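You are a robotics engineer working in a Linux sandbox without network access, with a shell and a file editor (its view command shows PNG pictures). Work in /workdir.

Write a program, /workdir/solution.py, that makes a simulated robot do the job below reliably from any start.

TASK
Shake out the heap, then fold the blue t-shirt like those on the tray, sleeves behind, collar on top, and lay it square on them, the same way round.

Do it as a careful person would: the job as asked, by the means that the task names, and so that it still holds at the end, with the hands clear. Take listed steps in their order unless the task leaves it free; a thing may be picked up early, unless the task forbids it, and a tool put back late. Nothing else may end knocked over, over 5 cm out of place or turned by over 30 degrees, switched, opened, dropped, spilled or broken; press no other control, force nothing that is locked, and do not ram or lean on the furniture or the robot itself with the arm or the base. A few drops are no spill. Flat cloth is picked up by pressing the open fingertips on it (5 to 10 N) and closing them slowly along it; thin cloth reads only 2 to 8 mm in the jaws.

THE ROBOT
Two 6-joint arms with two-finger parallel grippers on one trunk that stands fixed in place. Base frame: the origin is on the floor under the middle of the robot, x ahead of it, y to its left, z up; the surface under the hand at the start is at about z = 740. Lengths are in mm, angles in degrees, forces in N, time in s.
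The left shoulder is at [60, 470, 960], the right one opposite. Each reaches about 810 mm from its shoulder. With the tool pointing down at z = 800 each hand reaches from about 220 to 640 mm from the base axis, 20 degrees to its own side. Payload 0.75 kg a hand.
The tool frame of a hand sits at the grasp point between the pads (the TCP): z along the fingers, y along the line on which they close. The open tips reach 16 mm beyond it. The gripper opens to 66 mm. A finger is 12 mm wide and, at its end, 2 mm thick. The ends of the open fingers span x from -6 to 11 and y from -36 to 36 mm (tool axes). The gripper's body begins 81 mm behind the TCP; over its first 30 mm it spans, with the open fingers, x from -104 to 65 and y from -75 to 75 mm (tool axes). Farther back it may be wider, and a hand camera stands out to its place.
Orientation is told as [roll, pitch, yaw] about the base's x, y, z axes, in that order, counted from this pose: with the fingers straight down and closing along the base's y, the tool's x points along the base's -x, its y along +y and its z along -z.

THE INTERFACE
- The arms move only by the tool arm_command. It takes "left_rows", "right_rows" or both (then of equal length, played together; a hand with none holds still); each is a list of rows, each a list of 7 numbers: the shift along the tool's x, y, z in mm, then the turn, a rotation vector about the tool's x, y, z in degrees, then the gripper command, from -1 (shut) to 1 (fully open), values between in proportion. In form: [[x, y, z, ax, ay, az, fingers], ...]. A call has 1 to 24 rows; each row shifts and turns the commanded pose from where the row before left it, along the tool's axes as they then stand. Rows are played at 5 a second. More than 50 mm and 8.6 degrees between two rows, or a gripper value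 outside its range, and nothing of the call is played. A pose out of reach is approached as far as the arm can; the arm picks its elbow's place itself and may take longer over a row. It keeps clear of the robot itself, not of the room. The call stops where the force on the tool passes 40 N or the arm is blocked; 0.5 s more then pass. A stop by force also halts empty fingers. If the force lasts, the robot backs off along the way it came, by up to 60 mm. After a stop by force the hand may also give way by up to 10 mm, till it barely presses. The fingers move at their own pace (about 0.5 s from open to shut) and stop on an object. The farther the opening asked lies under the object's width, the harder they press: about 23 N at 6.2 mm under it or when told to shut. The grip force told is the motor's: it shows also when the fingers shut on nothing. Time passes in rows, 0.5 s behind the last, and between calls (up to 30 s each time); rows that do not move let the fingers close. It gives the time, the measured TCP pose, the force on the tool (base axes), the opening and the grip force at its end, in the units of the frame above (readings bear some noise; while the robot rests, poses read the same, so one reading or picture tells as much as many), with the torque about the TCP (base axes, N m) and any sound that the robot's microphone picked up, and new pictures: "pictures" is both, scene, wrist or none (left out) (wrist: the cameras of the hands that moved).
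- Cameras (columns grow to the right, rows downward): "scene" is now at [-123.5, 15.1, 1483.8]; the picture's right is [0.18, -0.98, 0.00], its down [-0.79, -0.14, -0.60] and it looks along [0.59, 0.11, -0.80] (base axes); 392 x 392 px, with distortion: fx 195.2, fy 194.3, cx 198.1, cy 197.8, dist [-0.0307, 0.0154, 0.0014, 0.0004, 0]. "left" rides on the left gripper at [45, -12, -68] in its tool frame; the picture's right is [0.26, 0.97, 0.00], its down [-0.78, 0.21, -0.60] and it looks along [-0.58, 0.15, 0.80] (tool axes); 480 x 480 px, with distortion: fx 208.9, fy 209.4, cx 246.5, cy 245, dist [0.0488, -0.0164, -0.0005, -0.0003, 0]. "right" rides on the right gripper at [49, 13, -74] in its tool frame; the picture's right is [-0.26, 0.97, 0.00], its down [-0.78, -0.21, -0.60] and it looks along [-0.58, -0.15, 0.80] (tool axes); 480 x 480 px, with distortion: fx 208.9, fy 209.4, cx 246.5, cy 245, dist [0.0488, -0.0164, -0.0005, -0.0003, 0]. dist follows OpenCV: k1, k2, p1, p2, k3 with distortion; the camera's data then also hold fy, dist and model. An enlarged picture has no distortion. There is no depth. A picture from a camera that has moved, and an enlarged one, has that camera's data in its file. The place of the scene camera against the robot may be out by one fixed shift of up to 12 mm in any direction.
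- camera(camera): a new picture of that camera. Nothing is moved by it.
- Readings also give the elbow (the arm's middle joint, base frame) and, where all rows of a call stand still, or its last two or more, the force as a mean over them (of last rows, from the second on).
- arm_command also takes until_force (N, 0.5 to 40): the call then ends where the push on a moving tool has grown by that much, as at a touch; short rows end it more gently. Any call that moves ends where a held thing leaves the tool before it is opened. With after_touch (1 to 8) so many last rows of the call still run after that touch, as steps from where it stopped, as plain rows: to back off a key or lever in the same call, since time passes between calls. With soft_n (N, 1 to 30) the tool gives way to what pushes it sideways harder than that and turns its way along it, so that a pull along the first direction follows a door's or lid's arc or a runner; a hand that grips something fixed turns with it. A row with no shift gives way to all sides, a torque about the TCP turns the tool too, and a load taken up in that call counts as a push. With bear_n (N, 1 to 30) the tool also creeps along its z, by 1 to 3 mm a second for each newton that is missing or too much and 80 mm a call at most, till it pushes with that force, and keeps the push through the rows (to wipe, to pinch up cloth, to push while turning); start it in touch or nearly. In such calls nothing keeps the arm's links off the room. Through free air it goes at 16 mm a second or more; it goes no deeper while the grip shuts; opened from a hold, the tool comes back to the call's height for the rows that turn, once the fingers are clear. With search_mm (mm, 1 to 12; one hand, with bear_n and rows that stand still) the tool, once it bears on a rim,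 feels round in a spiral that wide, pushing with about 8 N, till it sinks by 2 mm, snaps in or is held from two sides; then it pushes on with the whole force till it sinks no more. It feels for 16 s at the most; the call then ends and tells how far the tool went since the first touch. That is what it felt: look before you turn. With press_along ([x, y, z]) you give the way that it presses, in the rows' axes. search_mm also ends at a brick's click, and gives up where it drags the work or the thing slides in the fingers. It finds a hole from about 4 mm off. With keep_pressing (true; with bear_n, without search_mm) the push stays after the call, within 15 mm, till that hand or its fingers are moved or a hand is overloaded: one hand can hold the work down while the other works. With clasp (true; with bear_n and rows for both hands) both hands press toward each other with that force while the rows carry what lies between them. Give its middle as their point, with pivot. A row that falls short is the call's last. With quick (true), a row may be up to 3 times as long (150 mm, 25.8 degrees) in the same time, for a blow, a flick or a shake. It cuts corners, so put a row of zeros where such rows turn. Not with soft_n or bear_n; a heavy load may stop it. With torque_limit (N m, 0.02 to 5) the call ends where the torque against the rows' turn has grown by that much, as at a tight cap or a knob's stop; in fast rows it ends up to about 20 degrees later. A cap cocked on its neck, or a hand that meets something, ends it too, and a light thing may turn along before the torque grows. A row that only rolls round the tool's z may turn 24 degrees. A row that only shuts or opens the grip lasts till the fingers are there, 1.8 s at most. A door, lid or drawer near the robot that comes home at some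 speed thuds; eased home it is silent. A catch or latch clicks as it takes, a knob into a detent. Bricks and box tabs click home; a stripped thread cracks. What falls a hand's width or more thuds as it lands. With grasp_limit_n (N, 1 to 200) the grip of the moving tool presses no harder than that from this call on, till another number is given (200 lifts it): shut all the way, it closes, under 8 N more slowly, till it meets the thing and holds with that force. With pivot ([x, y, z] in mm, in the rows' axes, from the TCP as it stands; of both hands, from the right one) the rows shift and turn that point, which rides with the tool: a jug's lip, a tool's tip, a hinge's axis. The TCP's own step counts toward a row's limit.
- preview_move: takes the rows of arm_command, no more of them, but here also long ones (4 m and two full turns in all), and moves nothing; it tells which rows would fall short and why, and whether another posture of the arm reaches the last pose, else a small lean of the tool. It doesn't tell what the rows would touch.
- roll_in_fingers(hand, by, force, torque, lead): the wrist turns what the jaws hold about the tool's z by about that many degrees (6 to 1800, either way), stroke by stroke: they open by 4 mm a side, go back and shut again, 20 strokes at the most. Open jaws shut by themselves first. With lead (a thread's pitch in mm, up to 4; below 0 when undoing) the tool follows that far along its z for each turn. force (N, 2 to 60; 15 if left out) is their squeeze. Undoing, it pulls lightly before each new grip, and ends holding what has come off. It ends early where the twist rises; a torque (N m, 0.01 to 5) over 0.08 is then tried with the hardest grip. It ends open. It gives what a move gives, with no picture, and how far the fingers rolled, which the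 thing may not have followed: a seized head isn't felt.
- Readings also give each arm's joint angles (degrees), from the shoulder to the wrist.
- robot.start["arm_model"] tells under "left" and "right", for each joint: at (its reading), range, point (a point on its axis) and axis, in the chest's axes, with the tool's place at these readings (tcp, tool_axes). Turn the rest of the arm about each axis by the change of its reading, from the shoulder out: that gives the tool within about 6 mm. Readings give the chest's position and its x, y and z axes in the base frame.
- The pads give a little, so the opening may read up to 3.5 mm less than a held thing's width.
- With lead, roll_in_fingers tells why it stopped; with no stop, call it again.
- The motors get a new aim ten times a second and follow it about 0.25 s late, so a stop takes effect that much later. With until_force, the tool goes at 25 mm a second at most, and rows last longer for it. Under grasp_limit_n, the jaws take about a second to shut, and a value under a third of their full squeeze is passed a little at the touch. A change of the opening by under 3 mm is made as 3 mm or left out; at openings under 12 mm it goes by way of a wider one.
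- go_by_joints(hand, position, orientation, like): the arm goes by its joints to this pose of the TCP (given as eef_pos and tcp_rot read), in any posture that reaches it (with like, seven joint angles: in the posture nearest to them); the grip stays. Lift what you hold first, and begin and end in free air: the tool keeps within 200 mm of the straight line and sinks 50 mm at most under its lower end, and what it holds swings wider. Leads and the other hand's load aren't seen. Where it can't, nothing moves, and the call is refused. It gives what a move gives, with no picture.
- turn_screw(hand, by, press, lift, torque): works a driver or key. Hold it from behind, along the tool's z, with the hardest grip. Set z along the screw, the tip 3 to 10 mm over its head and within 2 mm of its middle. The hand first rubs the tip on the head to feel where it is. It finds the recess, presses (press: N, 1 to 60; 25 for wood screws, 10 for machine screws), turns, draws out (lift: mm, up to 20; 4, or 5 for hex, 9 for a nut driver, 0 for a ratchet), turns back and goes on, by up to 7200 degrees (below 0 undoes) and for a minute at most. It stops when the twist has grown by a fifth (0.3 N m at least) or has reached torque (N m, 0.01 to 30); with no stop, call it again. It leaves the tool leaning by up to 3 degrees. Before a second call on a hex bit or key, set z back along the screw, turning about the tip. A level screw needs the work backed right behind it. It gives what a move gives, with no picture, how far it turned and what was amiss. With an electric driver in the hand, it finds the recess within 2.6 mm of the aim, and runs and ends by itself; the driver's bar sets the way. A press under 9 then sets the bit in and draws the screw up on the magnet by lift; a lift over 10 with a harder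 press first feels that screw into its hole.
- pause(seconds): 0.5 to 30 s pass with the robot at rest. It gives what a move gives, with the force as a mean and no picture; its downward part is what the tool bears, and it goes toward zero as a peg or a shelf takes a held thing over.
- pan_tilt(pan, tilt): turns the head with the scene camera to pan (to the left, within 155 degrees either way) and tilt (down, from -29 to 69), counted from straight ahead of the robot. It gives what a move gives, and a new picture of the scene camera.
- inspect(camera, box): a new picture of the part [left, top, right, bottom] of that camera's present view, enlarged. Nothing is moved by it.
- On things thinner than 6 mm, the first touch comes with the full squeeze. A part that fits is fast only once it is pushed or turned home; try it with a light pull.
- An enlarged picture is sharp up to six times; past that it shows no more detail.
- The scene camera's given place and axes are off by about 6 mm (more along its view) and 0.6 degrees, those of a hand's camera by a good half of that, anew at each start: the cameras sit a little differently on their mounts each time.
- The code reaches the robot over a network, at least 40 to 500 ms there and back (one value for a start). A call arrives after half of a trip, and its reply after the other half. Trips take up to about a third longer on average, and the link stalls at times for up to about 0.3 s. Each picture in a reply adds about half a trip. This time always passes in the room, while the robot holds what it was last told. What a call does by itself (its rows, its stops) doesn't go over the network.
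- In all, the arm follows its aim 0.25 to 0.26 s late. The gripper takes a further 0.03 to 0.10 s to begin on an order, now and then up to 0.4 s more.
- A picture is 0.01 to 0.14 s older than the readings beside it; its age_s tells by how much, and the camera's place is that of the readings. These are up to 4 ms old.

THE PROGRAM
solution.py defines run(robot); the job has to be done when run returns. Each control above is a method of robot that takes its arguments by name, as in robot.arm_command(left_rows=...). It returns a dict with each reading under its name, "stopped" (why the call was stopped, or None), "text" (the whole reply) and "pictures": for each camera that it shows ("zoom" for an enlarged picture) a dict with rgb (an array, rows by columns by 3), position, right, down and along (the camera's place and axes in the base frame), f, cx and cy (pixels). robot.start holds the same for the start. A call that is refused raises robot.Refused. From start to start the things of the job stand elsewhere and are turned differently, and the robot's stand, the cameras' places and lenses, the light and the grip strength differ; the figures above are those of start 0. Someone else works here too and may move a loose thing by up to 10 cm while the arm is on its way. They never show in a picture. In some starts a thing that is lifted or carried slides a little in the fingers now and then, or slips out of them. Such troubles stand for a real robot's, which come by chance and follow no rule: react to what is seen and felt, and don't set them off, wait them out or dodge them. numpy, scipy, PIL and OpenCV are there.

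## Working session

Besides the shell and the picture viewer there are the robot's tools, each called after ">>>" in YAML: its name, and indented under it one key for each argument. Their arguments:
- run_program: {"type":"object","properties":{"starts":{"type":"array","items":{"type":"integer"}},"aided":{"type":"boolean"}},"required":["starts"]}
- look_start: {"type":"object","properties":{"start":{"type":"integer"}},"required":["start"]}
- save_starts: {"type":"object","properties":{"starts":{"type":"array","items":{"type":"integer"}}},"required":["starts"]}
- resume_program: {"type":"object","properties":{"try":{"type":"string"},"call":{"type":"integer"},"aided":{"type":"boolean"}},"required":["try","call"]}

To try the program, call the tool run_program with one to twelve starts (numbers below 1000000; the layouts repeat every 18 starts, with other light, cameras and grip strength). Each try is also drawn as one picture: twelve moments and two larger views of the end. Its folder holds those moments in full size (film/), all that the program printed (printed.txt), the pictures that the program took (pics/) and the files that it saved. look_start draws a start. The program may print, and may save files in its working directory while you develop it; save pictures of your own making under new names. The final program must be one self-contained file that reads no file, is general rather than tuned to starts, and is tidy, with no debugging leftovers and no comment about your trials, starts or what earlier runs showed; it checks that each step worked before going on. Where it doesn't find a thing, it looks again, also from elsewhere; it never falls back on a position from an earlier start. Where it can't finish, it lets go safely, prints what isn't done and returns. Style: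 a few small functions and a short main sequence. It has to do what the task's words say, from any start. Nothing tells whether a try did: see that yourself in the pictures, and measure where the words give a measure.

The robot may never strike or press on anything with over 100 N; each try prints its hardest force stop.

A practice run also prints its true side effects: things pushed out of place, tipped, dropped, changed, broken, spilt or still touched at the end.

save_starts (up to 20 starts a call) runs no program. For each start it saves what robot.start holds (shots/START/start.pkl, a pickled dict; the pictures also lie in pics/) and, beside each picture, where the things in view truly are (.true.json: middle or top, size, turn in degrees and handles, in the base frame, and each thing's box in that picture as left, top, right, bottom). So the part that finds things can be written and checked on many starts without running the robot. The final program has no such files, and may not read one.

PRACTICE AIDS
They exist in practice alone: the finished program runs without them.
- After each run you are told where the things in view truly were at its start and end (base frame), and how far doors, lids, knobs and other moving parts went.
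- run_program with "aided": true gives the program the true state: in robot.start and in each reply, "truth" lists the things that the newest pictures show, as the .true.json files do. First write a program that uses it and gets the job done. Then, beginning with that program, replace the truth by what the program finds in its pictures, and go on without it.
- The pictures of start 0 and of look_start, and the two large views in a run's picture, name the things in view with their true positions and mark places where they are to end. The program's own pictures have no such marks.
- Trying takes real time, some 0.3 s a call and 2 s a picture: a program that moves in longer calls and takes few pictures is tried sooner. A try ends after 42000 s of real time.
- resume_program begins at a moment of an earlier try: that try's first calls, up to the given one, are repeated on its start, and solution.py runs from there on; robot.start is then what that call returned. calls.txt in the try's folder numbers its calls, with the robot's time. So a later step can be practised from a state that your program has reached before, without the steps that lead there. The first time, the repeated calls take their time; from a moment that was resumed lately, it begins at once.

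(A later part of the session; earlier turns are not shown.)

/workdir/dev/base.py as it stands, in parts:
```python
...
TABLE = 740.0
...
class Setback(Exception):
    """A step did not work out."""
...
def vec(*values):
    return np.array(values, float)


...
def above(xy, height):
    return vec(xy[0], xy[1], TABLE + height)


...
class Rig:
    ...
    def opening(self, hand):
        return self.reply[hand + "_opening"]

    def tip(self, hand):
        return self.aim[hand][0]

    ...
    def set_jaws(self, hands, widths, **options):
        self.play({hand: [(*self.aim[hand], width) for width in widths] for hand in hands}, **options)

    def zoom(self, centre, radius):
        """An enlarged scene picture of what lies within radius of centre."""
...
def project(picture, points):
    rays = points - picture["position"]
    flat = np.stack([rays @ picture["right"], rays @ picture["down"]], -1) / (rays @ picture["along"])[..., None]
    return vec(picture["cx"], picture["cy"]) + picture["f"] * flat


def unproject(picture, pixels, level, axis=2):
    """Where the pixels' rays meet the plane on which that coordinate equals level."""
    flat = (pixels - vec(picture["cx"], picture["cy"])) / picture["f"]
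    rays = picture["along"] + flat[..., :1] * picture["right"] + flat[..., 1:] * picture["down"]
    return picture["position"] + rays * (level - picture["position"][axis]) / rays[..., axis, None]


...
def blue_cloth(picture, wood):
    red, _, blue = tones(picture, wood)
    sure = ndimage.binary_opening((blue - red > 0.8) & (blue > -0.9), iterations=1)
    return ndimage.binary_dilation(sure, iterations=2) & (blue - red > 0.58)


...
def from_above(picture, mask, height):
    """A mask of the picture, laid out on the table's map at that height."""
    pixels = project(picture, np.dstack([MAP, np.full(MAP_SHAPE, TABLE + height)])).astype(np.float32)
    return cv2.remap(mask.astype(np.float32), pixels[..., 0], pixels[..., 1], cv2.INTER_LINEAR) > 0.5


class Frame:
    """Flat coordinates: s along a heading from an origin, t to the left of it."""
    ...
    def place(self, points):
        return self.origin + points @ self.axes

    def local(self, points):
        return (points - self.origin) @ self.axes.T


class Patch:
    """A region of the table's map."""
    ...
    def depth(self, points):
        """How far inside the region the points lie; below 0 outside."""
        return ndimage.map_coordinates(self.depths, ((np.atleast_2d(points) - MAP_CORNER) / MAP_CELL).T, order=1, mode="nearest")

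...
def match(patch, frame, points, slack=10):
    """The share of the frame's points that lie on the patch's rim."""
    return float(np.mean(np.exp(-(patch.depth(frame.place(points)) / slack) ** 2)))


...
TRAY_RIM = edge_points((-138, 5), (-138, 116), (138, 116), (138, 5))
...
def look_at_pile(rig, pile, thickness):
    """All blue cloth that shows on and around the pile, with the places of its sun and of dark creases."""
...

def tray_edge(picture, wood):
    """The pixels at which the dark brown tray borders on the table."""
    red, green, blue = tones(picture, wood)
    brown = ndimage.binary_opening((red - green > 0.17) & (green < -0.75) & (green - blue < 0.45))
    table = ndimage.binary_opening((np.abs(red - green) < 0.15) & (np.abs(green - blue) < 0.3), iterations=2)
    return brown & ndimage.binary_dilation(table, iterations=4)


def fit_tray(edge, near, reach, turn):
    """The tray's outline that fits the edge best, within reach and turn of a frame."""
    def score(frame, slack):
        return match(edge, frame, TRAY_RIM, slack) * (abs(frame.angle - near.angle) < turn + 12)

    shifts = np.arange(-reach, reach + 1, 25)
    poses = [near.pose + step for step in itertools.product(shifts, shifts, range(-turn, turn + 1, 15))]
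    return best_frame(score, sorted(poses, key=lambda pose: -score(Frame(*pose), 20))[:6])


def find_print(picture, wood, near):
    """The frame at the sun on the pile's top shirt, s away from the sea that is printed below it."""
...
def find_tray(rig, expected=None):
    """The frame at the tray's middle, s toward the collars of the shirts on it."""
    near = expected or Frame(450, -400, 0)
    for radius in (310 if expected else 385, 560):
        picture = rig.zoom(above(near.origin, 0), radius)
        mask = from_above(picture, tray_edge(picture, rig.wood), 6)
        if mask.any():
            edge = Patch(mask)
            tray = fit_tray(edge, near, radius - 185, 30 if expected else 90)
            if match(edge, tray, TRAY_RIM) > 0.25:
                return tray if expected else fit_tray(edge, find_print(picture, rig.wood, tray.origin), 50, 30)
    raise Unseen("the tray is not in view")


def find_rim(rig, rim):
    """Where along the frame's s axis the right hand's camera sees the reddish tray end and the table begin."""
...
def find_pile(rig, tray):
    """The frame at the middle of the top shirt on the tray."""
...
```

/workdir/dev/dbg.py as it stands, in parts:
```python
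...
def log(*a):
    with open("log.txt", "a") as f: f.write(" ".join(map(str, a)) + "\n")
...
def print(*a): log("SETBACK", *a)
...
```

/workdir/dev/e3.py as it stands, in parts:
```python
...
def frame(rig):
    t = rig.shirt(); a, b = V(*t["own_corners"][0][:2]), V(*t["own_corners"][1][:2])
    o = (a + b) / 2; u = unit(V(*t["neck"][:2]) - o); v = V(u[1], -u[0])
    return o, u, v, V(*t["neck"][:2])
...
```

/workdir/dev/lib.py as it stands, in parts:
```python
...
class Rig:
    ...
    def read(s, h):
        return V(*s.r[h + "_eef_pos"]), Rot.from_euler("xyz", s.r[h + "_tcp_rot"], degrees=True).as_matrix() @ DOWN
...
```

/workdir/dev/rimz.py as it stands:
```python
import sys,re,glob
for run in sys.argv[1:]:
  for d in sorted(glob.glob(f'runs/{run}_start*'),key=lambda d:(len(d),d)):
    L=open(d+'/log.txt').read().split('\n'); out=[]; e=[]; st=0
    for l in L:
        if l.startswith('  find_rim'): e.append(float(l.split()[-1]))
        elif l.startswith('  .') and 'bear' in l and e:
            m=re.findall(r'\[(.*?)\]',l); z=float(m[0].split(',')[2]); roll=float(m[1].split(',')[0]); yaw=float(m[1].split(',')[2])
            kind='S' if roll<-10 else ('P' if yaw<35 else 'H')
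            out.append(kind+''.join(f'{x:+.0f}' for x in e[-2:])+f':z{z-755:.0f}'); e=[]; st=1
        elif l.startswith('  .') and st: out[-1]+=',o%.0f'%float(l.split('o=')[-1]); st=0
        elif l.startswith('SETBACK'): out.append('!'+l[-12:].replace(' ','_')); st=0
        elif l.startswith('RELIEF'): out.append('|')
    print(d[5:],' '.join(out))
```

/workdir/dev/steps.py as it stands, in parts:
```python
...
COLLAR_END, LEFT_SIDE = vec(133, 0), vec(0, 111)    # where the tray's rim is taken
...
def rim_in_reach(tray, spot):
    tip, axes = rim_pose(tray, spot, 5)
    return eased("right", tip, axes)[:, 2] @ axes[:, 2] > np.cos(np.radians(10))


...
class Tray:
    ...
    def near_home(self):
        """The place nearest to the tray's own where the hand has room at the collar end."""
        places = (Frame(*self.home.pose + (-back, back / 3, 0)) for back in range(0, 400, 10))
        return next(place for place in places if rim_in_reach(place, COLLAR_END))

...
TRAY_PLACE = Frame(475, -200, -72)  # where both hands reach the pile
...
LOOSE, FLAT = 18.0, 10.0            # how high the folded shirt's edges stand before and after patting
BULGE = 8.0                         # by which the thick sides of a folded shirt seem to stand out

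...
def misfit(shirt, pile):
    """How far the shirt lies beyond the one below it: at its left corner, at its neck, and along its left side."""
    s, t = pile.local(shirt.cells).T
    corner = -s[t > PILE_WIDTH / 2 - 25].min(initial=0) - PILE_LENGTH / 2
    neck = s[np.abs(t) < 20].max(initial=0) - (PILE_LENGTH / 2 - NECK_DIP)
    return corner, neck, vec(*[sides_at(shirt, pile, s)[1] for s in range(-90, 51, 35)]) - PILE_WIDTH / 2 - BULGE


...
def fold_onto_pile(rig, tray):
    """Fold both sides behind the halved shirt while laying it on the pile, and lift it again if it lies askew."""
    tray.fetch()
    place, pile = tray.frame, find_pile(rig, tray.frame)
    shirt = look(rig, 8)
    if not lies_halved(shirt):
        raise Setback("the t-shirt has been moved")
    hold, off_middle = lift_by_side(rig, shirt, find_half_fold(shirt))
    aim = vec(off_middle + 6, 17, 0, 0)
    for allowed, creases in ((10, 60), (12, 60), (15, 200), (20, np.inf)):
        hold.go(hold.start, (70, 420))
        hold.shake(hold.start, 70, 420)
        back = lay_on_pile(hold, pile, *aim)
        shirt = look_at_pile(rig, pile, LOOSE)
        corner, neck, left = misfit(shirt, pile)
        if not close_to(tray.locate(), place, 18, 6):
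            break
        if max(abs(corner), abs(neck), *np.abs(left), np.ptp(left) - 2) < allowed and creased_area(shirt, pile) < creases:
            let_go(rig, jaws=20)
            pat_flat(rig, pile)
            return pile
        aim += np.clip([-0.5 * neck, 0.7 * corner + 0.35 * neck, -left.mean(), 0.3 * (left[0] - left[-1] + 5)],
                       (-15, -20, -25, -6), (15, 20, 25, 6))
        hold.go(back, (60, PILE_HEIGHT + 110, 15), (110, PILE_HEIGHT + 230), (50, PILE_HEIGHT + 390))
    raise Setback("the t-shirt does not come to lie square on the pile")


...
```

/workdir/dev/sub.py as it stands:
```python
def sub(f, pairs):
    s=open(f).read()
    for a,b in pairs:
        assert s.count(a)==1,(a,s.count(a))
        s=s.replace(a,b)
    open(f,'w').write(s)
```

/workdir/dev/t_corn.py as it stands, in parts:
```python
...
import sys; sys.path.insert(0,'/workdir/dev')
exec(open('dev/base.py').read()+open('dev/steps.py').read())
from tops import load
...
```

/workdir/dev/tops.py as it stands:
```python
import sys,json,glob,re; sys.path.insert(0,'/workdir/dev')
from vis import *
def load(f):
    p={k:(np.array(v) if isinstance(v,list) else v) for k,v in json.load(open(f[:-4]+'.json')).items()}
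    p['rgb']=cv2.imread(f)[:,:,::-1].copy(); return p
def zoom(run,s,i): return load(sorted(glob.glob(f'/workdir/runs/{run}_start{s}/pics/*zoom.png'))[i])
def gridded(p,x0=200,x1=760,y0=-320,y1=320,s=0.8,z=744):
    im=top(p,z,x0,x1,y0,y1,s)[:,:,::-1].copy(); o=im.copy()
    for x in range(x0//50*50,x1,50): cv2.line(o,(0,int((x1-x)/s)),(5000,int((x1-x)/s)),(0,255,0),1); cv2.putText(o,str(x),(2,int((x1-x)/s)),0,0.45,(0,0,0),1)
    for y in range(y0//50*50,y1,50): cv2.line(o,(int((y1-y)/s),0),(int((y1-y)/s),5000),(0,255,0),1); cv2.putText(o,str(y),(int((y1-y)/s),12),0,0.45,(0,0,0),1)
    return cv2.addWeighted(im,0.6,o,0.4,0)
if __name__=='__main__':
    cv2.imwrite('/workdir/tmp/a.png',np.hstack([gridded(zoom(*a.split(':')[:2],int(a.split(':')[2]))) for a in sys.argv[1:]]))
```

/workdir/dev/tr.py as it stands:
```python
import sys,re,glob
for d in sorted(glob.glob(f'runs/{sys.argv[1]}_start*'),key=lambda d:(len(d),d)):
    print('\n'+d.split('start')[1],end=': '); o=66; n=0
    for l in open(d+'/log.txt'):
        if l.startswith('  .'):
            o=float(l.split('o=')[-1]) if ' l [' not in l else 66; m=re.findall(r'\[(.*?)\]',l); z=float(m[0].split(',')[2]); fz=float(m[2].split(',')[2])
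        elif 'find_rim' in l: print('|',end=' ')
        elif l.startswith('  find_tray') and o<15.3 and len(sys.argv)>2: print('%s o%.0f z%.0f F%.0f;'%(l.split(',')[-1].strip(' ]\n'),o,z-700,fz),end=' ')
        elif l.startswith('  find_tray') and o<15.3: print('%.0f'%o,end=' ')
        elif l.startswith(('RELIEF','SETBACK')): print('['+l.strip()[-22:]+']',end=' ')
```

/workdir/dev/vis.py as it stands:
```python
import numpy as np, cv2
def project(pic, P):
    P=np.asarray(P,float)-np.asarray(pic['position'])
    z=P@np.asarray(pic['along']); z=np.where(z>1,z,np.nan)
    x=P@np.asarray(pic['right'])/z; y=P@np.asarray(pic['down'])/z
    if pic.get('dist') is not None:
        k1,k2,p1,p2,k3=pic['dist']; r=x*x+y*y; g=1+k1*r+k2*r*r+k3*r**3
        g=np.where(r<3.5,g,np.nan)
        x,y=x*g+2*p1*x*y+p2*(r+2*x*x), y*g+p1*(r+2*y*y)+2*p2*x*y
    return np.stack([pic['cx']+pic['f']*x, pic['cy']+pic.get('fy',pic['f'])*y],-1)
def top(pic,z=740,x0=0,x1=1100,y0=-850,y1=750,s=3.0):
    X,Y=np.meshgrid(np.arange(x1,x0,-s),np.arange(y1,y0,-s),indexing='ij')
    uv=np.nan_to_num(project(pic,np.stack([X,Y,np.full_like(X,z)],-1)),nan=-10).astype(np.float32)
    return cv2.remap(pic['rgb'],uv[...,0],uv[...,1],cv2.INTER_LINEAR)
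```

```bash
cd /workdir && tail -10 log.txt; rm -f log.txt
```

```text
SETBACK (335, -463, -12) [ 335. -463.  -12.] tray [ 176. -605.] [645. -87.] pile x 197.0 home tray ymin -605.0
SETBACK (354, -538, 7) [ 354. -538.    7.] tray [ 186. -693.] [654. -88.] pile x 208.0 home tray ymin -670.0
SETBACK (365, -416, 2) [ 365. -416.    2.] tray [ 203. -562.] [655. -64.] pile x 224.0 home tray ymin -537.0
SETBACK (390, -464, 7) [ 390. -464.    7.] tray [ 222. -619.] [664. -74.] pile x 244.0 home tray ymin -596.0
SETBACK (399, -450, 11) [ 399. -450.   11.] tray [ 207. -611.] [669. -71.] pile x 228.0 home tray ymin -590.0
SETBACK (441, -438, 25) [ 441. -438.   25.] tray [ 216. -637.] [682. -60.] pile x 239.0 home tray ymin -601.0
SETBACK (458, -542, 21) [ 458. -542.   21.] tray [ 233. -733.] [685. -78.] pile x 257.0 home tray ymin -700.0
SETBACK (513, -409, 11) [ 453. -389.   11.] tray [ 235. -556.] [685. -58.] pile x 256.0 home tray ymin -549.0
SETBACK (439, -383, 31) [ 439. -383.   31.] tray [ 215. -592.] [683. -51.] pile x 239.0 home tray ymin -554.0
SETBACK (352, -529, 19) [ 352. -529.   19.] tray [ 174. -700.] [658. -76.] pile x 198.0 home tray ymin -684.0
```

>>> run_program:
  starts: [58,60,16,44,26,41,55,54]
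  aided: true

```text
start 58: the program ran to its end; ended at 110 s after 106 calls; force stops 0; side effects: none; picture: runs/036_start58/film.png
truly, at the start (base frame, mm): blue t-shirt middle [392.0, 70.0, 774.0], its own corners (two of the hem, then the upper outer ends) [[314.0, 86.0, 741.0], [385.0, 75.0, 741.0], [409.0, -39.0, 741.0], [363.0, 159.0, 741.0]], the middle of its top edge [469.0, 21.0, 748.0], 20% lying open
truly, at the end (base frame, mm): blue t-shirt middle [392.0, 70.0, 774.0], its own corners (two of the hem, then the upper outer ends) [[314.0, 86.0, 741.0], [385.0, 75.0, 741.0], [409.0, -39.0, 741.0], [363.0, 159.0, 741.0]], the middle of its top edge [469.0, 21.0, 748.0], 20% lying open; folded white t-shirt middle [440.0, -391.0, 776.0], turned -85.0 degrees; folded yellow t-shirt middle [450.0, -389.0, 755.0], turned -88.0 degrees; linen tray middle [444.0, -386.0, 746.0], turned -86.0 degrees

start 60: the program ran to its end; ended at 171 s after 150 calls; force stops 0; side effects: none; picture: runs/036_start60/film.png
truly, at the start (base frame, mm): blue t-shirt middle [496.0, 59.0, 774.0], its own corners (two of the hem, then the upper outer ends) [[418.0, 42.0, 741.0], [487.0, 61.0, 741.0], [555.0, -33.0, 741.0], [433.0, 128.0, 741.0]], the middle of its top edge [586.0, 46.0, 748.0], 20% lying open
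truly, at the end (base frame, mm): blue t-shirt middle [496.0, 59.0, 774.0], its own corners (two of the hem, then the upper outer ends) [[418.0, 42.0, 741.0], [487.0, 61.0, 741.0], [555.0, -33.0, 741.0], [433.0, 128.0, 741.0]], the middle of its top edge [586.0, 46.0, 748.0], 20% lying open; folded white t-shirt middle [498.0, -404.0, 776.0], turned -77.0 degrees; folded yellow t-shirt middle [508.0, -391.0, 755.0], turned -80.0 degrees; linen tray middle [501.0, -398.0, 746.0], turned -78.0 degrees

start 16: the program ran to its end; ended at 112 s after 88 calls; force stops 0; side effects: none; picture: runs/036_start16/film.png
truly, at the start (base frame, mm): blue t-shirt middle [446.0, 97.0, 774.0], its own corners (two of the hem, then the upper outer ends) [[367.0, 106.0, 741.0], [439.0, 102.0, 741.0], [473.0, -10.0, 741.0], [409.0, 183.0, 741.0]], the middle of its top edge [527.0, 56.0, 748.0], 20% lying open
truly, at the end (base frame, mm): blue t-shirt middle [446.0, 97.0, 774.0], its own corners (two of the hem, then the upper outer ends) [[367.0, 106.0, 741.0], [439.0, 102.0, 741.0], [473.0, -10.0, 741.0], [409.0, 183.0, 741.0]], the middle of its top edge [527.0, 56.0, 748.0], 20% lying open; folded white t-shirt middle [432.0, -374.0, 776.0], turned -67.0 degrees; folded yellow t-shirt middle [439.0, -368.0, 755.0], turned -70.0 degrees; linen tray middle [434.0, -368.0, 746.0], turned -68.0 degrees

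start 44: the program ran to its end; ended at 106 s after 92 calls; force stops 0; side effects: none; picture: runs/036_start44/film.png
truly, at the start (base frame, mm): blue t-shirt middle [412.0, 107.0, 774.0], its own corners (two of the hem, then the upper outer ends) [[345.0, 62.0, 741.0], [403.0, 106.0, 741.0], [501.0, 42.0, 741.0], [327.0, 148.0, 741.0]], the middle of its top edge [500.0, 128.0, 748.0], 20% lying open
truly, at the end (base frame, mm): blue t-shirt middle [412.0, 107.0, 774.0], its own corners (two of the hem, then the upper outer ends) [[345.0, 62.0, 741.0], [403.0, 106.0, 741.0], [501.0, 42.0, 741.0], [327.0, 148.0, 741.0]], the middle of its top edge [500.0, 128.0, 748.0], 20% lying open; folded white t-shirt middle [357.0, -422.0, 776.0], turned -87.0 degrees; folded yellow t-shirt middle [367.0, -421.0, 755.0], turned -89.0 degrees; linen tray middle [360.0, -417.0, 746.0], turned -88.0 degrees

start 26: the program ran to its end; ended at 100 s after 92 calls; force stops 0; side effects: none; picture: runs/036_start26/film.png
truly, at the start (base frame, mm): blue t-shirt middle [412.0, 107.0, 774.0], its own corners (two of the hem, then the upper outer ends) [[345.0, 62.0, 741.0], [403.0, 106.0, 741.0], [501.0, 42.0, 741.0], [327.0, 148.0, 741.0]], the middle of its top edge [500.0, 128.0, 748.0], 20% lying open; folded white t-shirt middle [360.0, -421.0, 776.0], turned -86.0 degrees; folded yellow t-shirt middle [370.0, -419.0, 755.0], turned -89.0 degrees; linen tray middle [365.0, -416.0, 746.0], turned -88.0 degrees
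truly, at the end (base frame, mm): blue t-shirt middle [412.0, 107.0, 774.0], its own corners (two of the hem, then the upper outer ends) [[345.0, 62.0, 741.0], [403.0, 106.0, 741.0], [501.0, 42.0, 741.0], [327.0, 148.0, 741.0]], the middle of its top edge [500.0, 128.0, 748.0], 20% lying open; folded white t-shirt middle [361.0, -422.0, 776.0], turned -87.0 degrees; folded yellow t-shirt middle [371.0, -421.0, 755.0], turned -89.0 degrees; linen tray middle [364.0, -417.0, 746.0], turned -88.0 degrees

start 41: the program ran to its end; ended at 100 s after 92 calls; force stops 0; side effects: none; picture: runs/036_start41/film.png
truly, at the start (base frame, mm): blue t-shirt middle [372.0, 30.0, 774.0], its own corners (two of the hem, then the upper outer ends) [[293.0, 18.0, 741.0], [364.0, 33.0, 741.0], [427.0, -65.0, 741.0], [313.0, 103.0, 741.0]], the middle of its top edge [461.0, 13.0, 748.0], 20% lying open; folded white t-shirt middle [395.0, -456.0, 776.0], turned -77.0 degrees; folded yellow t-shirt middle [406.0, -444.0, 755.0], turned -80.0 degrees; linen tray middle [399.0, -450.0, 746.0], turned -79.0 degrees
truly, at the end (base frame, mm): blue t-shirt middle [372.0, 30.0, 774.0], its own corners (two of the hem, then the upper outer ends) [[293.0, 18.0, 741.0], [364.0, 33.0, 741.0], [421.0, -60.0, 741.0], [313.0, 103.0, 741.0]], the middle of its top edge [461.0, 13.0, 748.0], 20% lying open; folded white t-shirt middle [394.0, -464.0, 776.0], turned -77.0 degrees; folded yellow t-shirt middle [405.0, -451.0, 755.0], turned -80.0 degrees; linen tray middle [399.0, -458.0, 746.0], turned -78.0 degrees

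start 55: the program ran to its end; ended at 142 s after 92 calls; force stops 0; side effects: none; picture: runs/036_start55/film.png
truly, at the start (base frame, mm): blue t-shirt middle [443.0, -81.0, 774.0], its own corners (two of the hem, then the upper outer ends) [[365.0, -66.0, 741.0], [436.0, -76.0, 741.0], [462.0, -190.0, 741.0], [412.0, 7.0, 741.0]], the middle of its top edge [521.0, -128.0, 748.0], 20% lying open
truly, at the end (base frame, mm): blue t-shirt middle [456.0, 8.0, 771.0], its own corners (two of the hem, then the upper outer ends) [[364.0, -26.0, 742.0], [436.0, -16.0, 741.0], [547.0, -38.0, 749.0], [394.0, 53.0, 741.0]], the middle of its top edge [562.0, 4.0, 750.0], 18% lying open; folded white t-shirt middle [450.0, -545.0, 776.0], turned -72.0 degrees; folded yellow t-shirt middle [458.0, -538.0, 755.0], turned -75.0 degrees; linen tray middle [453.0, -539.0, 746.0], turned -74.0 degrees

start 54: the program ran to its end; ended at 119 s after 86 calls; force stops 0; side effects: none; picture: runs/036_start54/film.png
truly, at the start (base frame, mm): blue t-shirt middle [459.0, 52.0, 774.0], its own corners (two of the hem, then the upper outer ends) [[384.0, 78.0, 741.0], [453.0, 58.0, 741.0], [461.0, -58.0, 741.0], [442.0, 143.0, 741.0]], the middle of its top edge [529.0, -6.0, 748.0], 20% lying open; folded white t-shirt middle [306.0, -467.0, 776.0], turned -101.0 degrees; folded yellow t-shirt middle [316.0, -470.0, 755.0], turned -103.0 degrees; linen tray middle [312.0, -463.0, 746.0], turned -102.0 degrees
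truly, at the end (base frame, mm): blue t-shirt middle [459.0, 52.0, 774.0], its own corners (two of the hem, then the upper outer ends) [[384.0, 78.0, 741.0], [453.0, 58.0, 741.0], [460.0, -57.0, 741.0], [442.0, 143.0, 741.0]], the middle of its top edge [529.0, -6.0, 748.0], 20% lying open; folded white t-shirt middle [328.0, -468.0, 776.0], turned -100.0 degrees; folded yellow t-shirt middle [338.0, -470.0, 755.0], turned -103.0 degrees; linen tray middle [334.0, -464.0, 746.0], turned -102.0 degrees
```

```bash
cd /workdir && python3 dev/rimz.py 036; python3 dev/tr.py 036 v | sed 's/ z[0-9]* F[-0-9]*//g; s/\[RELIEF 4.0\]/#/g'; rm -f tmp/a.png; python3 -c "
import cv2,numpy as np
cv2.imwrite('tmp/a.png',np.hstack([cv2.imread(f'runs/036_start{s}/film.png')[600:,760:1160] for s in (55,54,41)]))"
```

```text
036_start16 | H+2+2:z4,o6 P+3+1:z3,o6 | H+2+2:z4,o6 P+4+1:z3,o6
036_start26 | H-8-6:z6,o6 P+0-4:z2,o7 | H-9-6:z6,o6 P+0-4:z1,o7
036_start41 | H-9-6:z8,o6 P-3-4:z4,o7 | H-10-7:z8,o7 P-6-7:z4,o7
036_start44 | H-2+0:z6,o7 P+0-4:z1,o7 | H+0+2:z6,o7 P-1-5:z1,o7
036_start54 | H-3-5:z3,o7 P+0+1:z6,o6 | H-2-5:z4,o6 P-1+0:z6,o6
036_start55 | H-5-7:z4,o7 P-18-11:z10,o6 | H-4-6:z4,o7 P-19-12:z10,o6
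036_start58 | S+4+5:z10,o5 H+0+1:z5,o7 P+1+0:z4,o6 | H-2-1:z4,o5 P+1-1:z4,o7
036_start60 | S+9+9:z5,o7 H+0-1:z3,o7 P+6+3:z3,o7 S+10+11:z5,o7 | S+9+9:z5,o7 H+1-1:z3,o7 P+6+4:z3,o7 S+14+14:z5,o6

16: # | | -74 o6; -73 o6; | | 22 o5; # | | -74 o6; -73 o6; | | 21 o5; 
26: # | | -76 o6; -73 o6; | | -1 o5; 1 o5; # | | -76 o6; -73 o6; | | -2 o5; 1 o6; 
41: # | | -76 o6; -72 o6; | | 7 o6; # | | -75 o6; -74 o6; | | 6 o6; 10 o5; 11 o5; 
44: # | | -77 o6; -73 o6; | | -4 o6; 2 o6; # | | -77 o6; -73 o6; | | -3 o6; 1 o6; 
54: # | | -72 o6; | | -14 o6; # | | -73 o6; | | -14 o6; -11 o6; 
55: # | | -65 o6; -72 o6; | | 20 o5; 17 o5; # | | -65 o6; -71 o6; | | 20 o5; 16 o5; 
58: # | | 4 o5; 3 o5; | | -71 o6; -73 o6; | | 4 o5; # | | -71 o6; -72 o6; | | 4 o5; 
60: # | | 12 o7; 10 o7; | | -71 o6; | | 12 o5; | | 13 o7; # | | 12 o7; 11 o7; | | -70 o6; | | 12 o5; | | 11 o6; 
```

View /workdir/tmp/a.png

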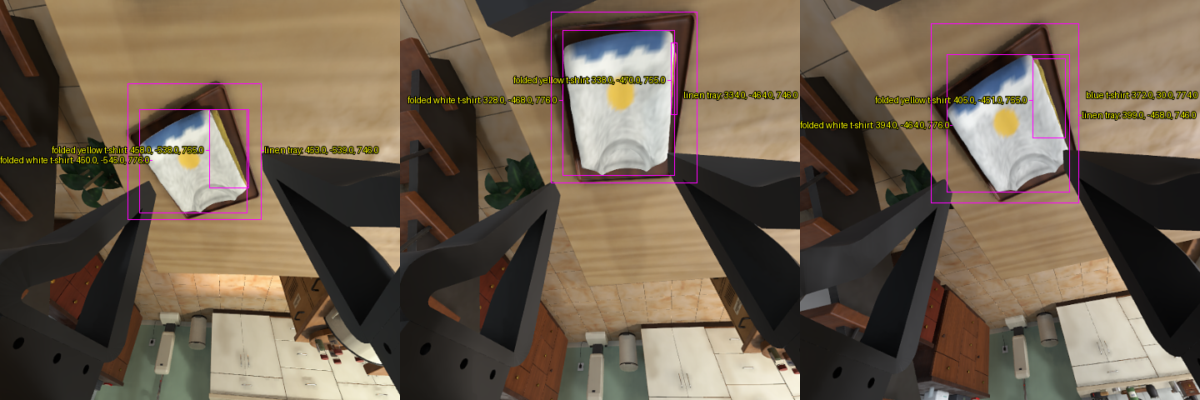

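```bash
cd /workdir; python3 - <<'E'
import re,glob,sys; sys.path.insert(0,'dev')
from base import *
R=[]
for d in sorted(glob.glob('runs/026_s*')+glob.glob('runs/028_s*')+glob.glob('runs/035_s*')):
    L=open(d+'/log.txt').read().split('\n')
    for i,l in enumerate(L):
        if l.startswith('  find_pile F'):
            p=eval(l.split('F')[1]); T=eval(L[i-1].split('| tray')[1]); w=T[-1]; f=Frame(*w[0][:2],w[1]+90)
            tr=eval([x for x in L[:i] if x.startswith('  find_tray')][-1].split('F')[1])
            R.append([*f.local(vec(*p[:2])),p[2]-f.angle,tr[2]-T[0][1]-90, p[2]-tr[2]]); 
            if '035' in d: print(d[-2:],np.round(R[-1]),end=' ')
print(); print(len(R),np.mean(R,0).round(1),np.std(R,0).round(1))
E
```

```text
54 [-5.  8. -3.  0. -1.] 55 [ 3.  3. -2.  0.  0.] 56 [ 1.  5. -2.  0. -1.] 57 [ 2.  8. -3.  0. -2.] 58 [-2.  5. -4.  0. -3.] 59 [ 3.  5. -3.  1. -2.] 60 [-3.  3. -1.  0.  1.] 61 [2. 9. 1. 1. 1.] 62 [ 1.  8. -3.  0. -2.] 63 [-3.  7. -3.  0. -2.] 64 [ 4.  2. -2.  0. -1.] 65 [ 1.  7. -3.  0. -1.] 
36 [ 0.5  4.6 -2.2  0.1 -0.9] [2.5 2.9 1.1 0.7 0.9]
```

```bash
cd /workdir && python3 - <<'E'
import sys; sys.path.insert(0,'dev')
from sub import sub
sub('dev/steps.py', [
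('aim = vec(off_middle + 6, 17, 0, 0)','aim = vec(off_middle + 4, 17, -4, 0)'),
('''        corner, neck, left = misfit(shirt, pile)
        if not close''','''        corner, neck, left = misfit(shirt, Frame(*pile.place(-SPREAD), pile.angle))
        if not close'''),
('''BULGE = 8.0 ''','''SPREAD = vec(4, 5)                  # by which patting spreads it toward the collar and to the left
BULGE = 8.0 '''),
('return next(place for place in places if rim_in_reach(place, COLLAR_END))','return next((place for place in places if rim_in_reach(place, COLLAR_END)), self.home)'),
])
E
sed -n 1,125p dev/steps.py
```

```text
# ---------------------------------------------------------------- the tray

COLLAR_END, LEFT_SIDE = vec(133, 0), vec(0, 111)    # where the tray's rim is taken
RELIEF = 4.0                                        # the hand aims this much higher, so that the tray turns easily


def rim_pose(tray, spot, height, outward=0.0):
    """The right hand astride the tray's rim, leaning away from the pile."""
    out = tray.angle + heading(spot)
    tilt = Rotation.from_rotvec(22 * vec(*toward(out + 90), 0), degrees=True).as_matrix()
    tip = above(tray.place(spot) + (outward + 0.4 * max(height - 12, 0)) * toward(out), height)
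    return tip, tilt @ tool(tray.angle + 90 - heading(spot))


def rim_in_reach(tray, spot):
    tip, axes = rim_pose(tray, spot, 5)
    return eased("right", tip, axes)[:, 2] @ axes[:, 2] > np.cos(np.radians(10))


def shunts(start, end, spot):
    """The tray's poses from start to end. It turns more easily while it slides, so it goes to and fro as it turns."""
    turn = abs(end[2] - start[2]) * (spot is COLLAR_END)
    way = np.linspace(start, end, 2 * int(turn / 18) + 3)[1:]
    for pose in way[::2]:
        ahead = min(6 * turn, 55) * vec(*toward(pose[2]), 0)
        pose += ahead if rim_in_reach(Frame(*pose + ahead), spot) else -ahead
    return way


def close_to(a, b, distance, angle):
    return np.linalg.norm(a.origin - b.origin) < distance and abs(wrap(a.angle - b.angle)) < angle


def clear_of_deck(tray):
    """The tray's place, a little farther out where a higher pile would touch the robot's deck."""
    return Frame(*tray.pose + (np.clip(DECK_X + 10 - tray.place(TRAY_RIM)[:, 0].min(), 0, 24), 0, 0))


class Tray:
    """The tray with the pile, which the right hand slides to where both hands reach it, and back."""

    def __init__(self, rig):
        self.rig = rig
        self.frame = self.home = None
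        self.away = False
        self.inset = 3.0

    def locate(self):
        """Look where the tray stands. Where it is first seen, or where someone else has put it, is its place."""
        before, self.frame = self.frame, find_tray(self.rig, self.frame)
        if before is None or not (self.away or close_to(self.frame, before, 15, 6)):
            self.home = clear_of_deck(self.frame)
        return self.frame

    def take_rim(self, spot):
        """Pinch the rim without touching the pile. Gives the offset from the seen rim to the fingertips."""
        rig, tray = self.rig, self.frame
        rim = Frame(*tray.place(spot), tray.angle + heading(spot))
        rig.move({"right": (*rim_pose(tray, spot, 150, -15), 28)}, speed=400, quick=True)
        rig.move({"right": rim_pose(tray, spot, 70, 15)}, rest=2)
        outward = find_rim(rig, rim)
        if not close_to(self.locate(), tray, 20, 8):
            raise Setback("the tray has been moved")
        rig.move({"right": rim_pose(tray, spot, 55, outward)}, {"right": rim_pose(tray, spot, 30, outward)}, speed=80, rest=2)
        low, axes = rim_pose(tray, spot, 10, find_rim(rig, rim) - self.inset)
        lag = rig.tip("right") - rig.measured("right")[0]
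        rig.move({"right": (low + lag * (1, 1, 0), axes)}, speed=50)
        rig.set_jaws(["right"], [28] * 5, bear_n=5)
        if rig.tip("right")[2] > TABLE + 13:
            self.inset = max(self.inset - 5, -5)
            raise Setback("the fingers came down on top of the tray's rim")
        self.away = True
        rig.set_jaws(["right"], [0])
        if not 4 < rig.opening("right") < 10:
            self.inset = np.clip(self.inset + (3 if rig.opening("right") < 1 else -3), -5, 9)
            raise Setback("the fingers missed the tray's rim")
        return rig.tip("right") + vec(0, 0, RELIEF) - rim_pose(tray, spot, 0)[0]

    def steer(self, goal, spot, distance, angle):
        way = shunts(self.frame.pose, goal.pose, spot)
        offset = self.take_rim(spot)
        for _ in range(3):
            poses = [rim_pose(Frame(*pose), spot, 0) for pose in way]
            try:
                self.rig.move(*[{"right": (tip + offset, axes)} for tip, axes in poses], speed=90)
            finally:
                self.frame = Frame(*way[np.argmin([np.linalg.norm(tip + offset - self.rig.tip("right")) +
                                                   100 * np.linalg.norm(axes - self.rig.aim["right"][1]) for tip, axes in poses])])
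            twisted = self.rig.opening("right") > 11
            if close_to(self.locate(), goal, distance, angle) or twisted:
                return
            way = shunts(way[-1], way[-1] + np.clip(goal.pose - self.frame.pose, (-30, -30, -12), (30, 30, 12)), spot)

    def slide(self, goal, spot, distance, angle):
        """Try to bring the tray within distance and angle of goal."""
        for _ in range(5):
            if close_to(self.locate(), goal, distance, angle):
                return
            try:
                self.steer(goal, spot, distance / 2, angle / 2)
            except Setback as setback:
                print("Trying again:", setback)
            let_go(self.rig, ["right"], np.clip(self.rig.opening("right") + 10, 16, 28))

    def confirm(self, goal, distance, angle):
        if not close_to(self.locate(), goal, distance, angle):
            raise Stuck("the tray could not be slid into place")

    def near_home(self):
        """The place nearest to the tray's own where the hand has room at the collar end."""
        places = (Frame(*self.home.pose + (-back, back / 3, 0)) for back in range(0, 400, 10))
        return next((place for place in places if rim_in_reach(place, COLLAR_END)), self.home)

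    def fetch(self):
        if not rim_in_reach(self.locate(), COLLAR_END):
            self.slide(Frame(*self.near_home().pose - (30, 0, 0)), LEFT_SIDE, 25, 20)
        self.slide(TRAY_PLACE, COLLAR_END, 22, 8)
        self.confirm(TRAY_PLACE, 35, 13)

    def put_back(self):
        if self.away:
            self.slide(self.near_home(), COLLAR_END, 17, 12)
            self.confirm(self.near_home(), 70, 30)
```

```bash
cd /workdir && python3 - <<'E'
import re,glob,sys; sys.path.insert(0,'dev')
from base import *
for d in sorted(glob.glob('runs/035_s*')):
    L=open(d+'/log.txt').read().split('\n'); o=[]; after=False
    for i,l in enumerate(L):
        if 'pat_flat' in l: after=True
        if l.startswith('  find_tray F') and after:
            p=vec(*eval(l.split('F')[1])); T=eval(L[i-1].split('| tray')[1])[0]
            o.append('%d,%d,%d'%tuple(p-(*T[0][:2],T[1]+90))+('*' if 'SETBACK' in L[i+1] else ''))
    print(d[-2:],*o)
E
```

```text
54 9,-1,0 10,-1,0 4,-3,-1 36,-12,-1 35,-11,-1 5,-6,0 39,-12,-1* 34,-12,-1 5,-6,0 41,-13,-1 34,-10,-1
55 6,-10,0 6,-10,0 6,-16,0 11,-20,-1 7,-18,1 7,-19,1 7,-19,1
56 9,-7,0 9,-7,0 8,-9,0 10,-12,1 9,-12,1 10,-12,1 10,-12,1 10,-12,1
57 12,-6,0 13,-7,0 11,-6,-1 11,-6,0 11,-6,-1 13,-1,0 13,-1,1 13,-1,1 13,-1,1 13,-1,1 14,-1,1
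58 7,-4,0 7,-5,-1 4,-5,-1 4,-5,-1 4,-5,-1 4,-5,0 4,-5,-1 4,-5,-1 5,-6,-1 5,-9,0 6,-9,-1 7,-9,-1 7,-8,-2 8,-8,-2 6,-9,-1 5,-9,-1 8,-10,-2 5,-9,0 6,-9,-1
59 9,-8,0 8,-7,0 6,-9,0 7,-9,0 7,-9,0 8,-9,0 8,-10,-1 8,-10,0 9,-10,0 8,-11,0 8,-8,0 8,-9,0 9,-7,0 9,-7,0 9,-7,0 9,-7,0 9,-7,0
60 3,-1,1 3,-2,1 1,-4,1 1,-5,-1 2,-5,-1 3,-6,-1 4,-2,-2 7,-6,-1 5,-5,0 5,-5,0 5,-4,0 5,-4,0 7,-7,0 6,-7,-1 6,-6,0 7,-6,0 7,-9,-2 5,-4,1 9,-5,-1 9,-5,-1
61 14,-6,1 9,-7,1 19,-11,1 15,-10,1 15,-10,1 15,-10,1 15,-10,1 14,-10,1
62 10,-4,0 10,-5,0 8,-4,0 9,-4,0 9,-5,0 6,-5,-1 7,-5,-1 10,-6,0 10,-5,0 10,-5,0 10,-5,0 10,-5,0 10,-6,0 10,-5,0
63 9,-3,0 8,-3,0 3,-4,-2 29,-7,-4 4,-4,-2* 3,-4,-2 5,-5,-1 9,-5,-1 7,1,0 8,2,1 6,1,0 8,2,0 7,1,0 8,1,0 8,2,0 8,2,0 8,2,0 8,2,0
64 6,-10,-1 6,-10,-1 6,-17,0 6,-17,0 6,-17,0 6,-17,0 0,-21,-2 5,-18,-1 6,-19,-1 0,-17,0
65 9,-8,0 9,-8,1 9,-3,0 9,-3,-1 9,-3,0 9,-3,0 9,-3,0 9,-3,0 9,-3,0
```

```bash
cd /workdir && rm -f tmp/a.png; cat > dev/tv.py <<'E'
import re,glob,sys; sys.path.insert(0,'dev')
from base import *
from tops import load
ims=[]
for d,k in (('035_start54',-1),('035_start54',-3),('035_start63',-15)):
    d='runs/'+d; T=open(d+'/log.txt').read(); L=T.split('\n'); st=eval(re.search("STATE (.*)",T).group(1)); fs=sorted(glob.glob(d+'/pics/*zoom.png'),key=lambda f:(len(f),f))
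    i=[i for i,l in enumerate(L) if l.startswith('  find_tray F')][k]; p=load(fs[int(re.search(r'zoom(\d+)',L[i-1]).group(1))]); p['position']=p['position']-st['shift']
    im=p['rgb'][:,:,::-1].copy(); im[tray_edge(p,np.array(st['wood']))]=(0,255,0); f=Frame(*eval(L[i].split('F')[1]))
    for q in f.place(TRAY_RIM): cv2.circle(im,tuple(project(p,above(q,6)).round().astype(int).tolist()),1,(0,0,255),-1)
    ims.append(im)
cv2.imwrite('tmp/a.png',np.hstack(ims))
E
python3 dev/tv.py
```

```text
(no output)
```

View /workdir/tmp/a.png

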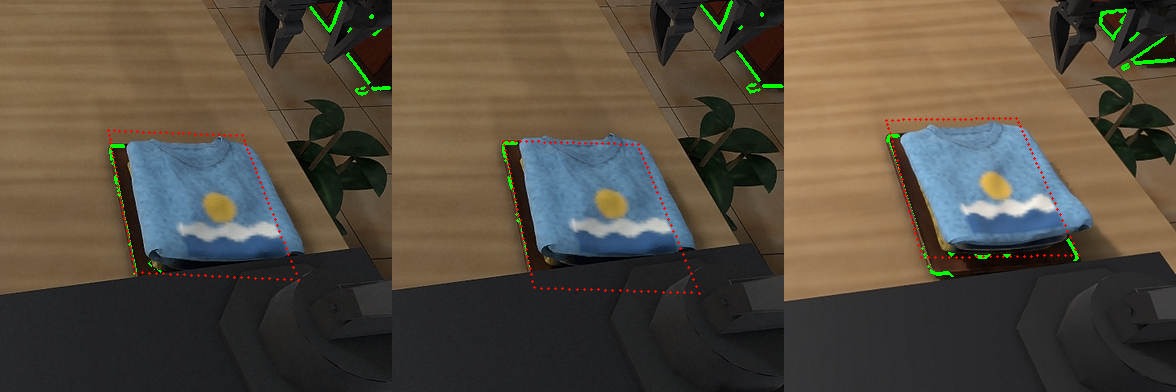

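```bash
cd /workdir && sed -n '/^class Patch/,/def depth/p' dev/base.py && python3 - <<'E'
import sys; sys.path.insert(0,'dev')
from sub import sub
sub('dev/base.py', [
('''def tray_edge(picture, wood):
    """The pixels at which the dark brown tray borders on the table."""
''','''def tray_edge(picture, wood):
    """The pixels at which the dark brown tray borders on the table, and those of the bare table."""
'''),
('''    return brown & ndimage.binary_dilation(table, iterations=4)
''','''    return brown & ndimage.binary_dilation(table, iterations=4), table & (np.abs(blue - red) < 0.2) & (green > -0.6)
'''),
('''def fit_tray(edge, near, reach, turn):
    """The tray's outline that fits the edge best, within reach and turn of a frame."""
    def score(frame, slack):
        return match(edge, frame, TRAY_RIM, slack) * (abs(frame.angle - near.angle) < turn + 12)
''','''def fit_tray(edge, bare, near, reach, turn):
    """The tray's outline that fits the edge best and keeps off the bare table, within reach and turn of a frame."""
    def score(frame, slack):
        astray = np.mean(np.clip(bare.depth(frame.place(0.97 * TRAY_RIM)) / (2 * slack), 0, 1))
        return match(edge, frame, TRAY_RIM, slack) - astray - (abs(frame.angle - near.angle) > turn + 12)
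'''),
('''        mask = from_above(picture, tray_edge(picture, rig.wood), 6)
        if mask.any():
            edge = Patch(mask)
            tray = fit_tray(edge, near, radius - 185, 30 if expected else 90)
            if match(edge, tray, TRAY_RIM) > 0.25:
                return tray if expected else fit_tray(edge, find_print(picture, rig.wood, tray.origin), 50, 30)
''','''        masks = [from_above(picture, mask, 6) for mask in tray_edge(picture, rig.wood)]
        if all(mask.any() for mask in masks):
            edge, bare = map(Patch, masks)
            tray = fit_tray(edge, bare, near, radius - 185, 30 if expected else 90)
            if match(edge, tray, TRAY_RIM) > 0.22:
                return tray if expected else fit_tray(edge, bare, find_print(picture, rig.wood, tray.origin), 50, 30)
'''),
])
sub('dev/steps.py', [
('''        self.inset = 3.0
''','''        self.insets = [3, -1, 6]    # how far inside the rim's edge to aim; after a miss, the next
'''),
('find_rim(rig, rim) - self.inset)','find_rim(rig, rim) - self.insets[0])'),
('''        if rig.tip("right")[2] > TABLE + 13:
            self.inset = max(self.inset - 5, -5)
            raise Setback("the fingers came down on top of the tray's rim")
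        self.away = True
        rig.set_jaws(["right"], [0])
''','''        if rig.tip("right")[2] < TABLE + 20:
            self.away = True
            rig.set_jaws(["right"], [0])
'''),
('''            self.inset = np.clip(self.inset + (3 if rig.opening("right") < 1 else -3), -5, 9)
''','''            self.insets = np.roll(self.insets, -1)
'''),
])
E
cat > dev/t_tray3.py <<'E'
import re,glob,sys,time; sys.path.insert(0,'/workdir/dev')
from base import *
from tops import load
from multiprocessing import Pool
class R: pass
def one(d):
    T=open(d+'/log.txt').read(); L=T.split('\n'); st=eval(re.search("STATE (.*)",T).group(1)); fs=sorted(glob.glob(d+'/pics/*zoom.png'),key=lambda f:(len(f),f)); out=[]; first=True; t0=time.process_time()
    for i,l in enumerate(L):
        if not l.startswith('  find_tray F'): continue
        tr=[x for x in eval(L[i-1].split('| tray')[1]) if x[0][2]<750]
        z=int(re.search(r'zoom(\d+)',L[i-1]).group(1)); p=load(fs[z]); p['position']=p['position']-st['shift']; rig=R(); rig.wood=np.array(st['wood']); rig.zoom=lambda *a:p
        old=vec(*eval(l.split('F')[1])); true=vec(*tr[0][0][:2],tr[0][1]+90)
        try: new=find_tray(rig,None if first else Frame(*old+np.random.uniform(-1,1,3)*(30,30,10))).pose
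        except Unseen: new=old+999
        first=False; out.append([z,*(old-true),*(new-true)])
    o=np.array(out); dev=lambda c:np.linalg.norm(c[:,:2]-np.median(c[:,:2],0),axis=1)
    return '%s n%d old%.0f new%.0f@%d ang%.0f d%s %.1fs'%(d[5:].replace('_start',':'),len(o),dev(o[:,1:4]).max(),dev(o[:,4:]).max(),o[dev(o[:,4:]).argmax(),0],np.abs(o[:,6]).max(),np.median(o[:,4:6]-o[:,1:3],0).round().astype(int).tolist(),(time.process_time()-t0)/len(o))
if __name__=='__main__':
    ds=sum([sorted(glob.glob(f'runs/{r}_s*')) for r in sys.argv[1].split(',')],[])
    print(*Pool(4).map(one,ds),sep='\n')
E
timeout 560 python3 dev/t_tray3.py 035,026
```

```text
class Patch:
    """A region of the table's map."""

    def __init__(self, mask):
        self.cells = np.argwhere(mask) * MAP_CELL + MAP_CORNER
        self.area = len(self.cells) * MAP_CELL ** 2
        self.centre = self.cells.mean(0)
        rim = max(cv2.findContours(mask.astype(np.uint8), cv2.RETR_EXTERNAL, cv2.CHAIN_APPROX_NONE)[0], key=len)
        self.rim = rim[:, 0, ::-1] * MAP_CELL + MAP_CORNER
        inner, outer = (cv2.distanceTransform(m.astype(np.uint8), cv2.DIST_L2, 5) for m in (mask, ~mask))
        self.depths = (inner - outer) * MAP_CELL

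    def depth(self, points):
035:54 n23 old34 new9@20 ang1 d[0, 0] 0.1s
035:55 n18 old10 new9@17 ang1 d[0, 0] 0.1s
035:56 n22 old5 new4@34 ang1 d[0, 0] 0.1s
035:57 n23 old6 new5@30 ang1 d[0, 0] 0.1s
035:58 n44 old5 new5@68 ang2 d[0, 0] 0.1s
035:59 n29 old4 new4@39 ang1 d[0, 0] 0.1s
035:60 n53 old6 new6@12 ang2 d[0, 0] 0.1s
035:61 n19 old8 new8@14 ang2 d[0, 0] 0.1s
035:62 n29 old4 new4@37 ang1 d[0, 0] 0.1s
035:63 n32 old24 new7@41 ang2 d[0, 0] 0.1s
035:64 n26 old9 new9@22 ang4 d[0, 0] 0.1s
035:65 n26 old5 new3@31 ang1 d[0, 0] 0.1s
026:0 n6 old1 new2@3 ang1 d[0, 0] 0.2s
026:1 n21 old4 new5@13 ang1 d[0, 0] 0.1s
026:11 n22 old13 new13@19 ang1 d[0, 0] 0.1s
026:12 n21 old7 new7@20 ang1 d[0, 0] 0.1s
026:13 n16 old2 new2@25 ang1 d[0, 0] 0.1s
026:14 n18 old5 new5@25 ang1 d[0, 1] 0.1s
026:15 n18 old4 new4@26 ang1 d[0, 0] 0.1s
026:16 n18 old4 new4@26 ang1 d[0, 0] 0.1s
026:2 n16 old7 new8@14 ang1 d[0, 0] 0.1s
026:4 n31 old6 new6@24 ang2 d[0, 0] 0.1s
026:7 n16 old8 new8@14 ang1 d[0, 0] 0.1s
026:9 n16 old11 new10@14 ang1 d[0, 0] 0.1s
```

```bash
cd /workdir && cat dev/base.py dev/steps.py > solution.py && python3 -c "import solution" && (python3 -m pyflakes solution.py 2>&1 | head); cp solution.py dev/final_037.py; cp dev/base.py dev/base_037.py; cp dev/steps.py dev/steps_037.py; wc solution.py; awk 'length>135' solution.py | wc -l
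cat > dev/fin3.py <<'E'
"""fin3.py RUN [home]: packages measured from the saved pictures alone"""
import sys,glob; sys.path.insert(0,'/workdir/dev')
exec(open('/workdir/dev/final_037.py').read())
from tops import load
class R: pass
ims=[]
for d in sorted(glob.glob(f'runs/{sys.argv[1]}_start*'),key=lambda d:(len(d),d)):
    key=lambda f:(len(f),f); head=load(sorted(glob.glob(d+'/pics/*scene.png'),key=key)[-1])
    spots=np.array([above(xy,0) for xy in itertools.product(range(300,700,20),range(-250,350,20))]); c,r=np.clip(np.round(project(head,spots)),0,391).astype(int).T; col=head['rgb'][r,c]
    rig=R(); rig.wood=np.median(col[col[:,0]>=0.9*col[:,2]],0); small=[]; prev=None
    for f in sorted(glob.glob(d+'/pics/*zoom.png'),key=key):
        p=load(f)
        if p['position'][2]<1300: continue
        n=len(p['rgb']); mid=unproject(p,vec(n/2,n/2),760.); rad=n/2*((mid-p['position'])@head['along'])/p['f']
        if 170<rad<275: small.append((p,prev))
        prev=p
    pile=None; lays=0
    for p,q in small[:-1]:
        rig.zoom=lambda *a:p
        if blue_cloth(p,rig.wood)[150:240,150:240].mean()<0.3:
            rig.zoom=lambda *a:q; tray=find_tray(rig,TRAY_PLACE); rig.zoom=lambda *a:p; pile=find_pile(rig,tray); lays=-1
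        else: lays+=1
    if pile is None: print(d,'no pile'); continue
    pile=Frame(*pile.origin,pile.angle+2); sh=look_at_pile(rig,pile,FLAT); s,t=pile.local(sh.cells).T
    print(d.split('start')[1],'lays',lays,'fold %d (L%d R%d) tips %d | right %d left %d | size %dx%d | sun %d'%(s.min()+6,s[t>75].min()+6,s[t<-75].min()+6,s.max(),t.min()+9,t.max()-8,np.ptp(s)-6,np.ptp(t)-17,pile.local(sh.sun)[1]),'|',open(d+'/printed.txt').read().replace('\n','; ').replace('Trying again: ','')[:200])
    S,T=np.meshgrid(np.arange(165,-165,-1.),np.arange(150,-150,-1.),indexing='ij'); px=project(p,np.dstack([pile.place(np.dstack([S,T])),S*0+799])).astype(np.float32)
    im=cv2.remap(p['rgb'][:,:,::-1].copy(),px[...,0],px[...,1],cv2.INTER_LINEAR); cv2.rectangle(im,(150-94,165-114),(150+94,165+114),(0,0,255),1)
    if len(sys.argv)>2: im=cv2.resize(small[-1][0]['rgb'][:,:,::-1],(300,300))
    cv2.putText(im,d.split('start')[1],(4,16),0,0.6,(0,255,255),2); ims.append(im)
n=min(6,len(ims))
while len(ims)%n: ims.append(ims[0]*0)
cv2.imwrite('tmp/a.png',np.vstack([np.hstack(ims[i:i+n]) for i in range(0,len(ims),n)]))
E
python3 dev/fin3.py 035 2>&1 | tail -14
```

```text
python3.13: No module named pyflakes
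 1028  6015 48145 solution.py
0
Traceback (most recent call last):
  File "/workdir/dev/fin3.py", line 24, in <module>
    pile=Frame(*pile.origin,pile.angle+2); sh=look_at_pile(rig,pile,FLAT); s,t=pile.local(sh.cells).T
                                              ~~~~~~~~~~~~^^^^^^^^^^^^^^^
  File "<string>", line 370, in look_at_pile
Setback: the t-shirt does not lie on the pile
```

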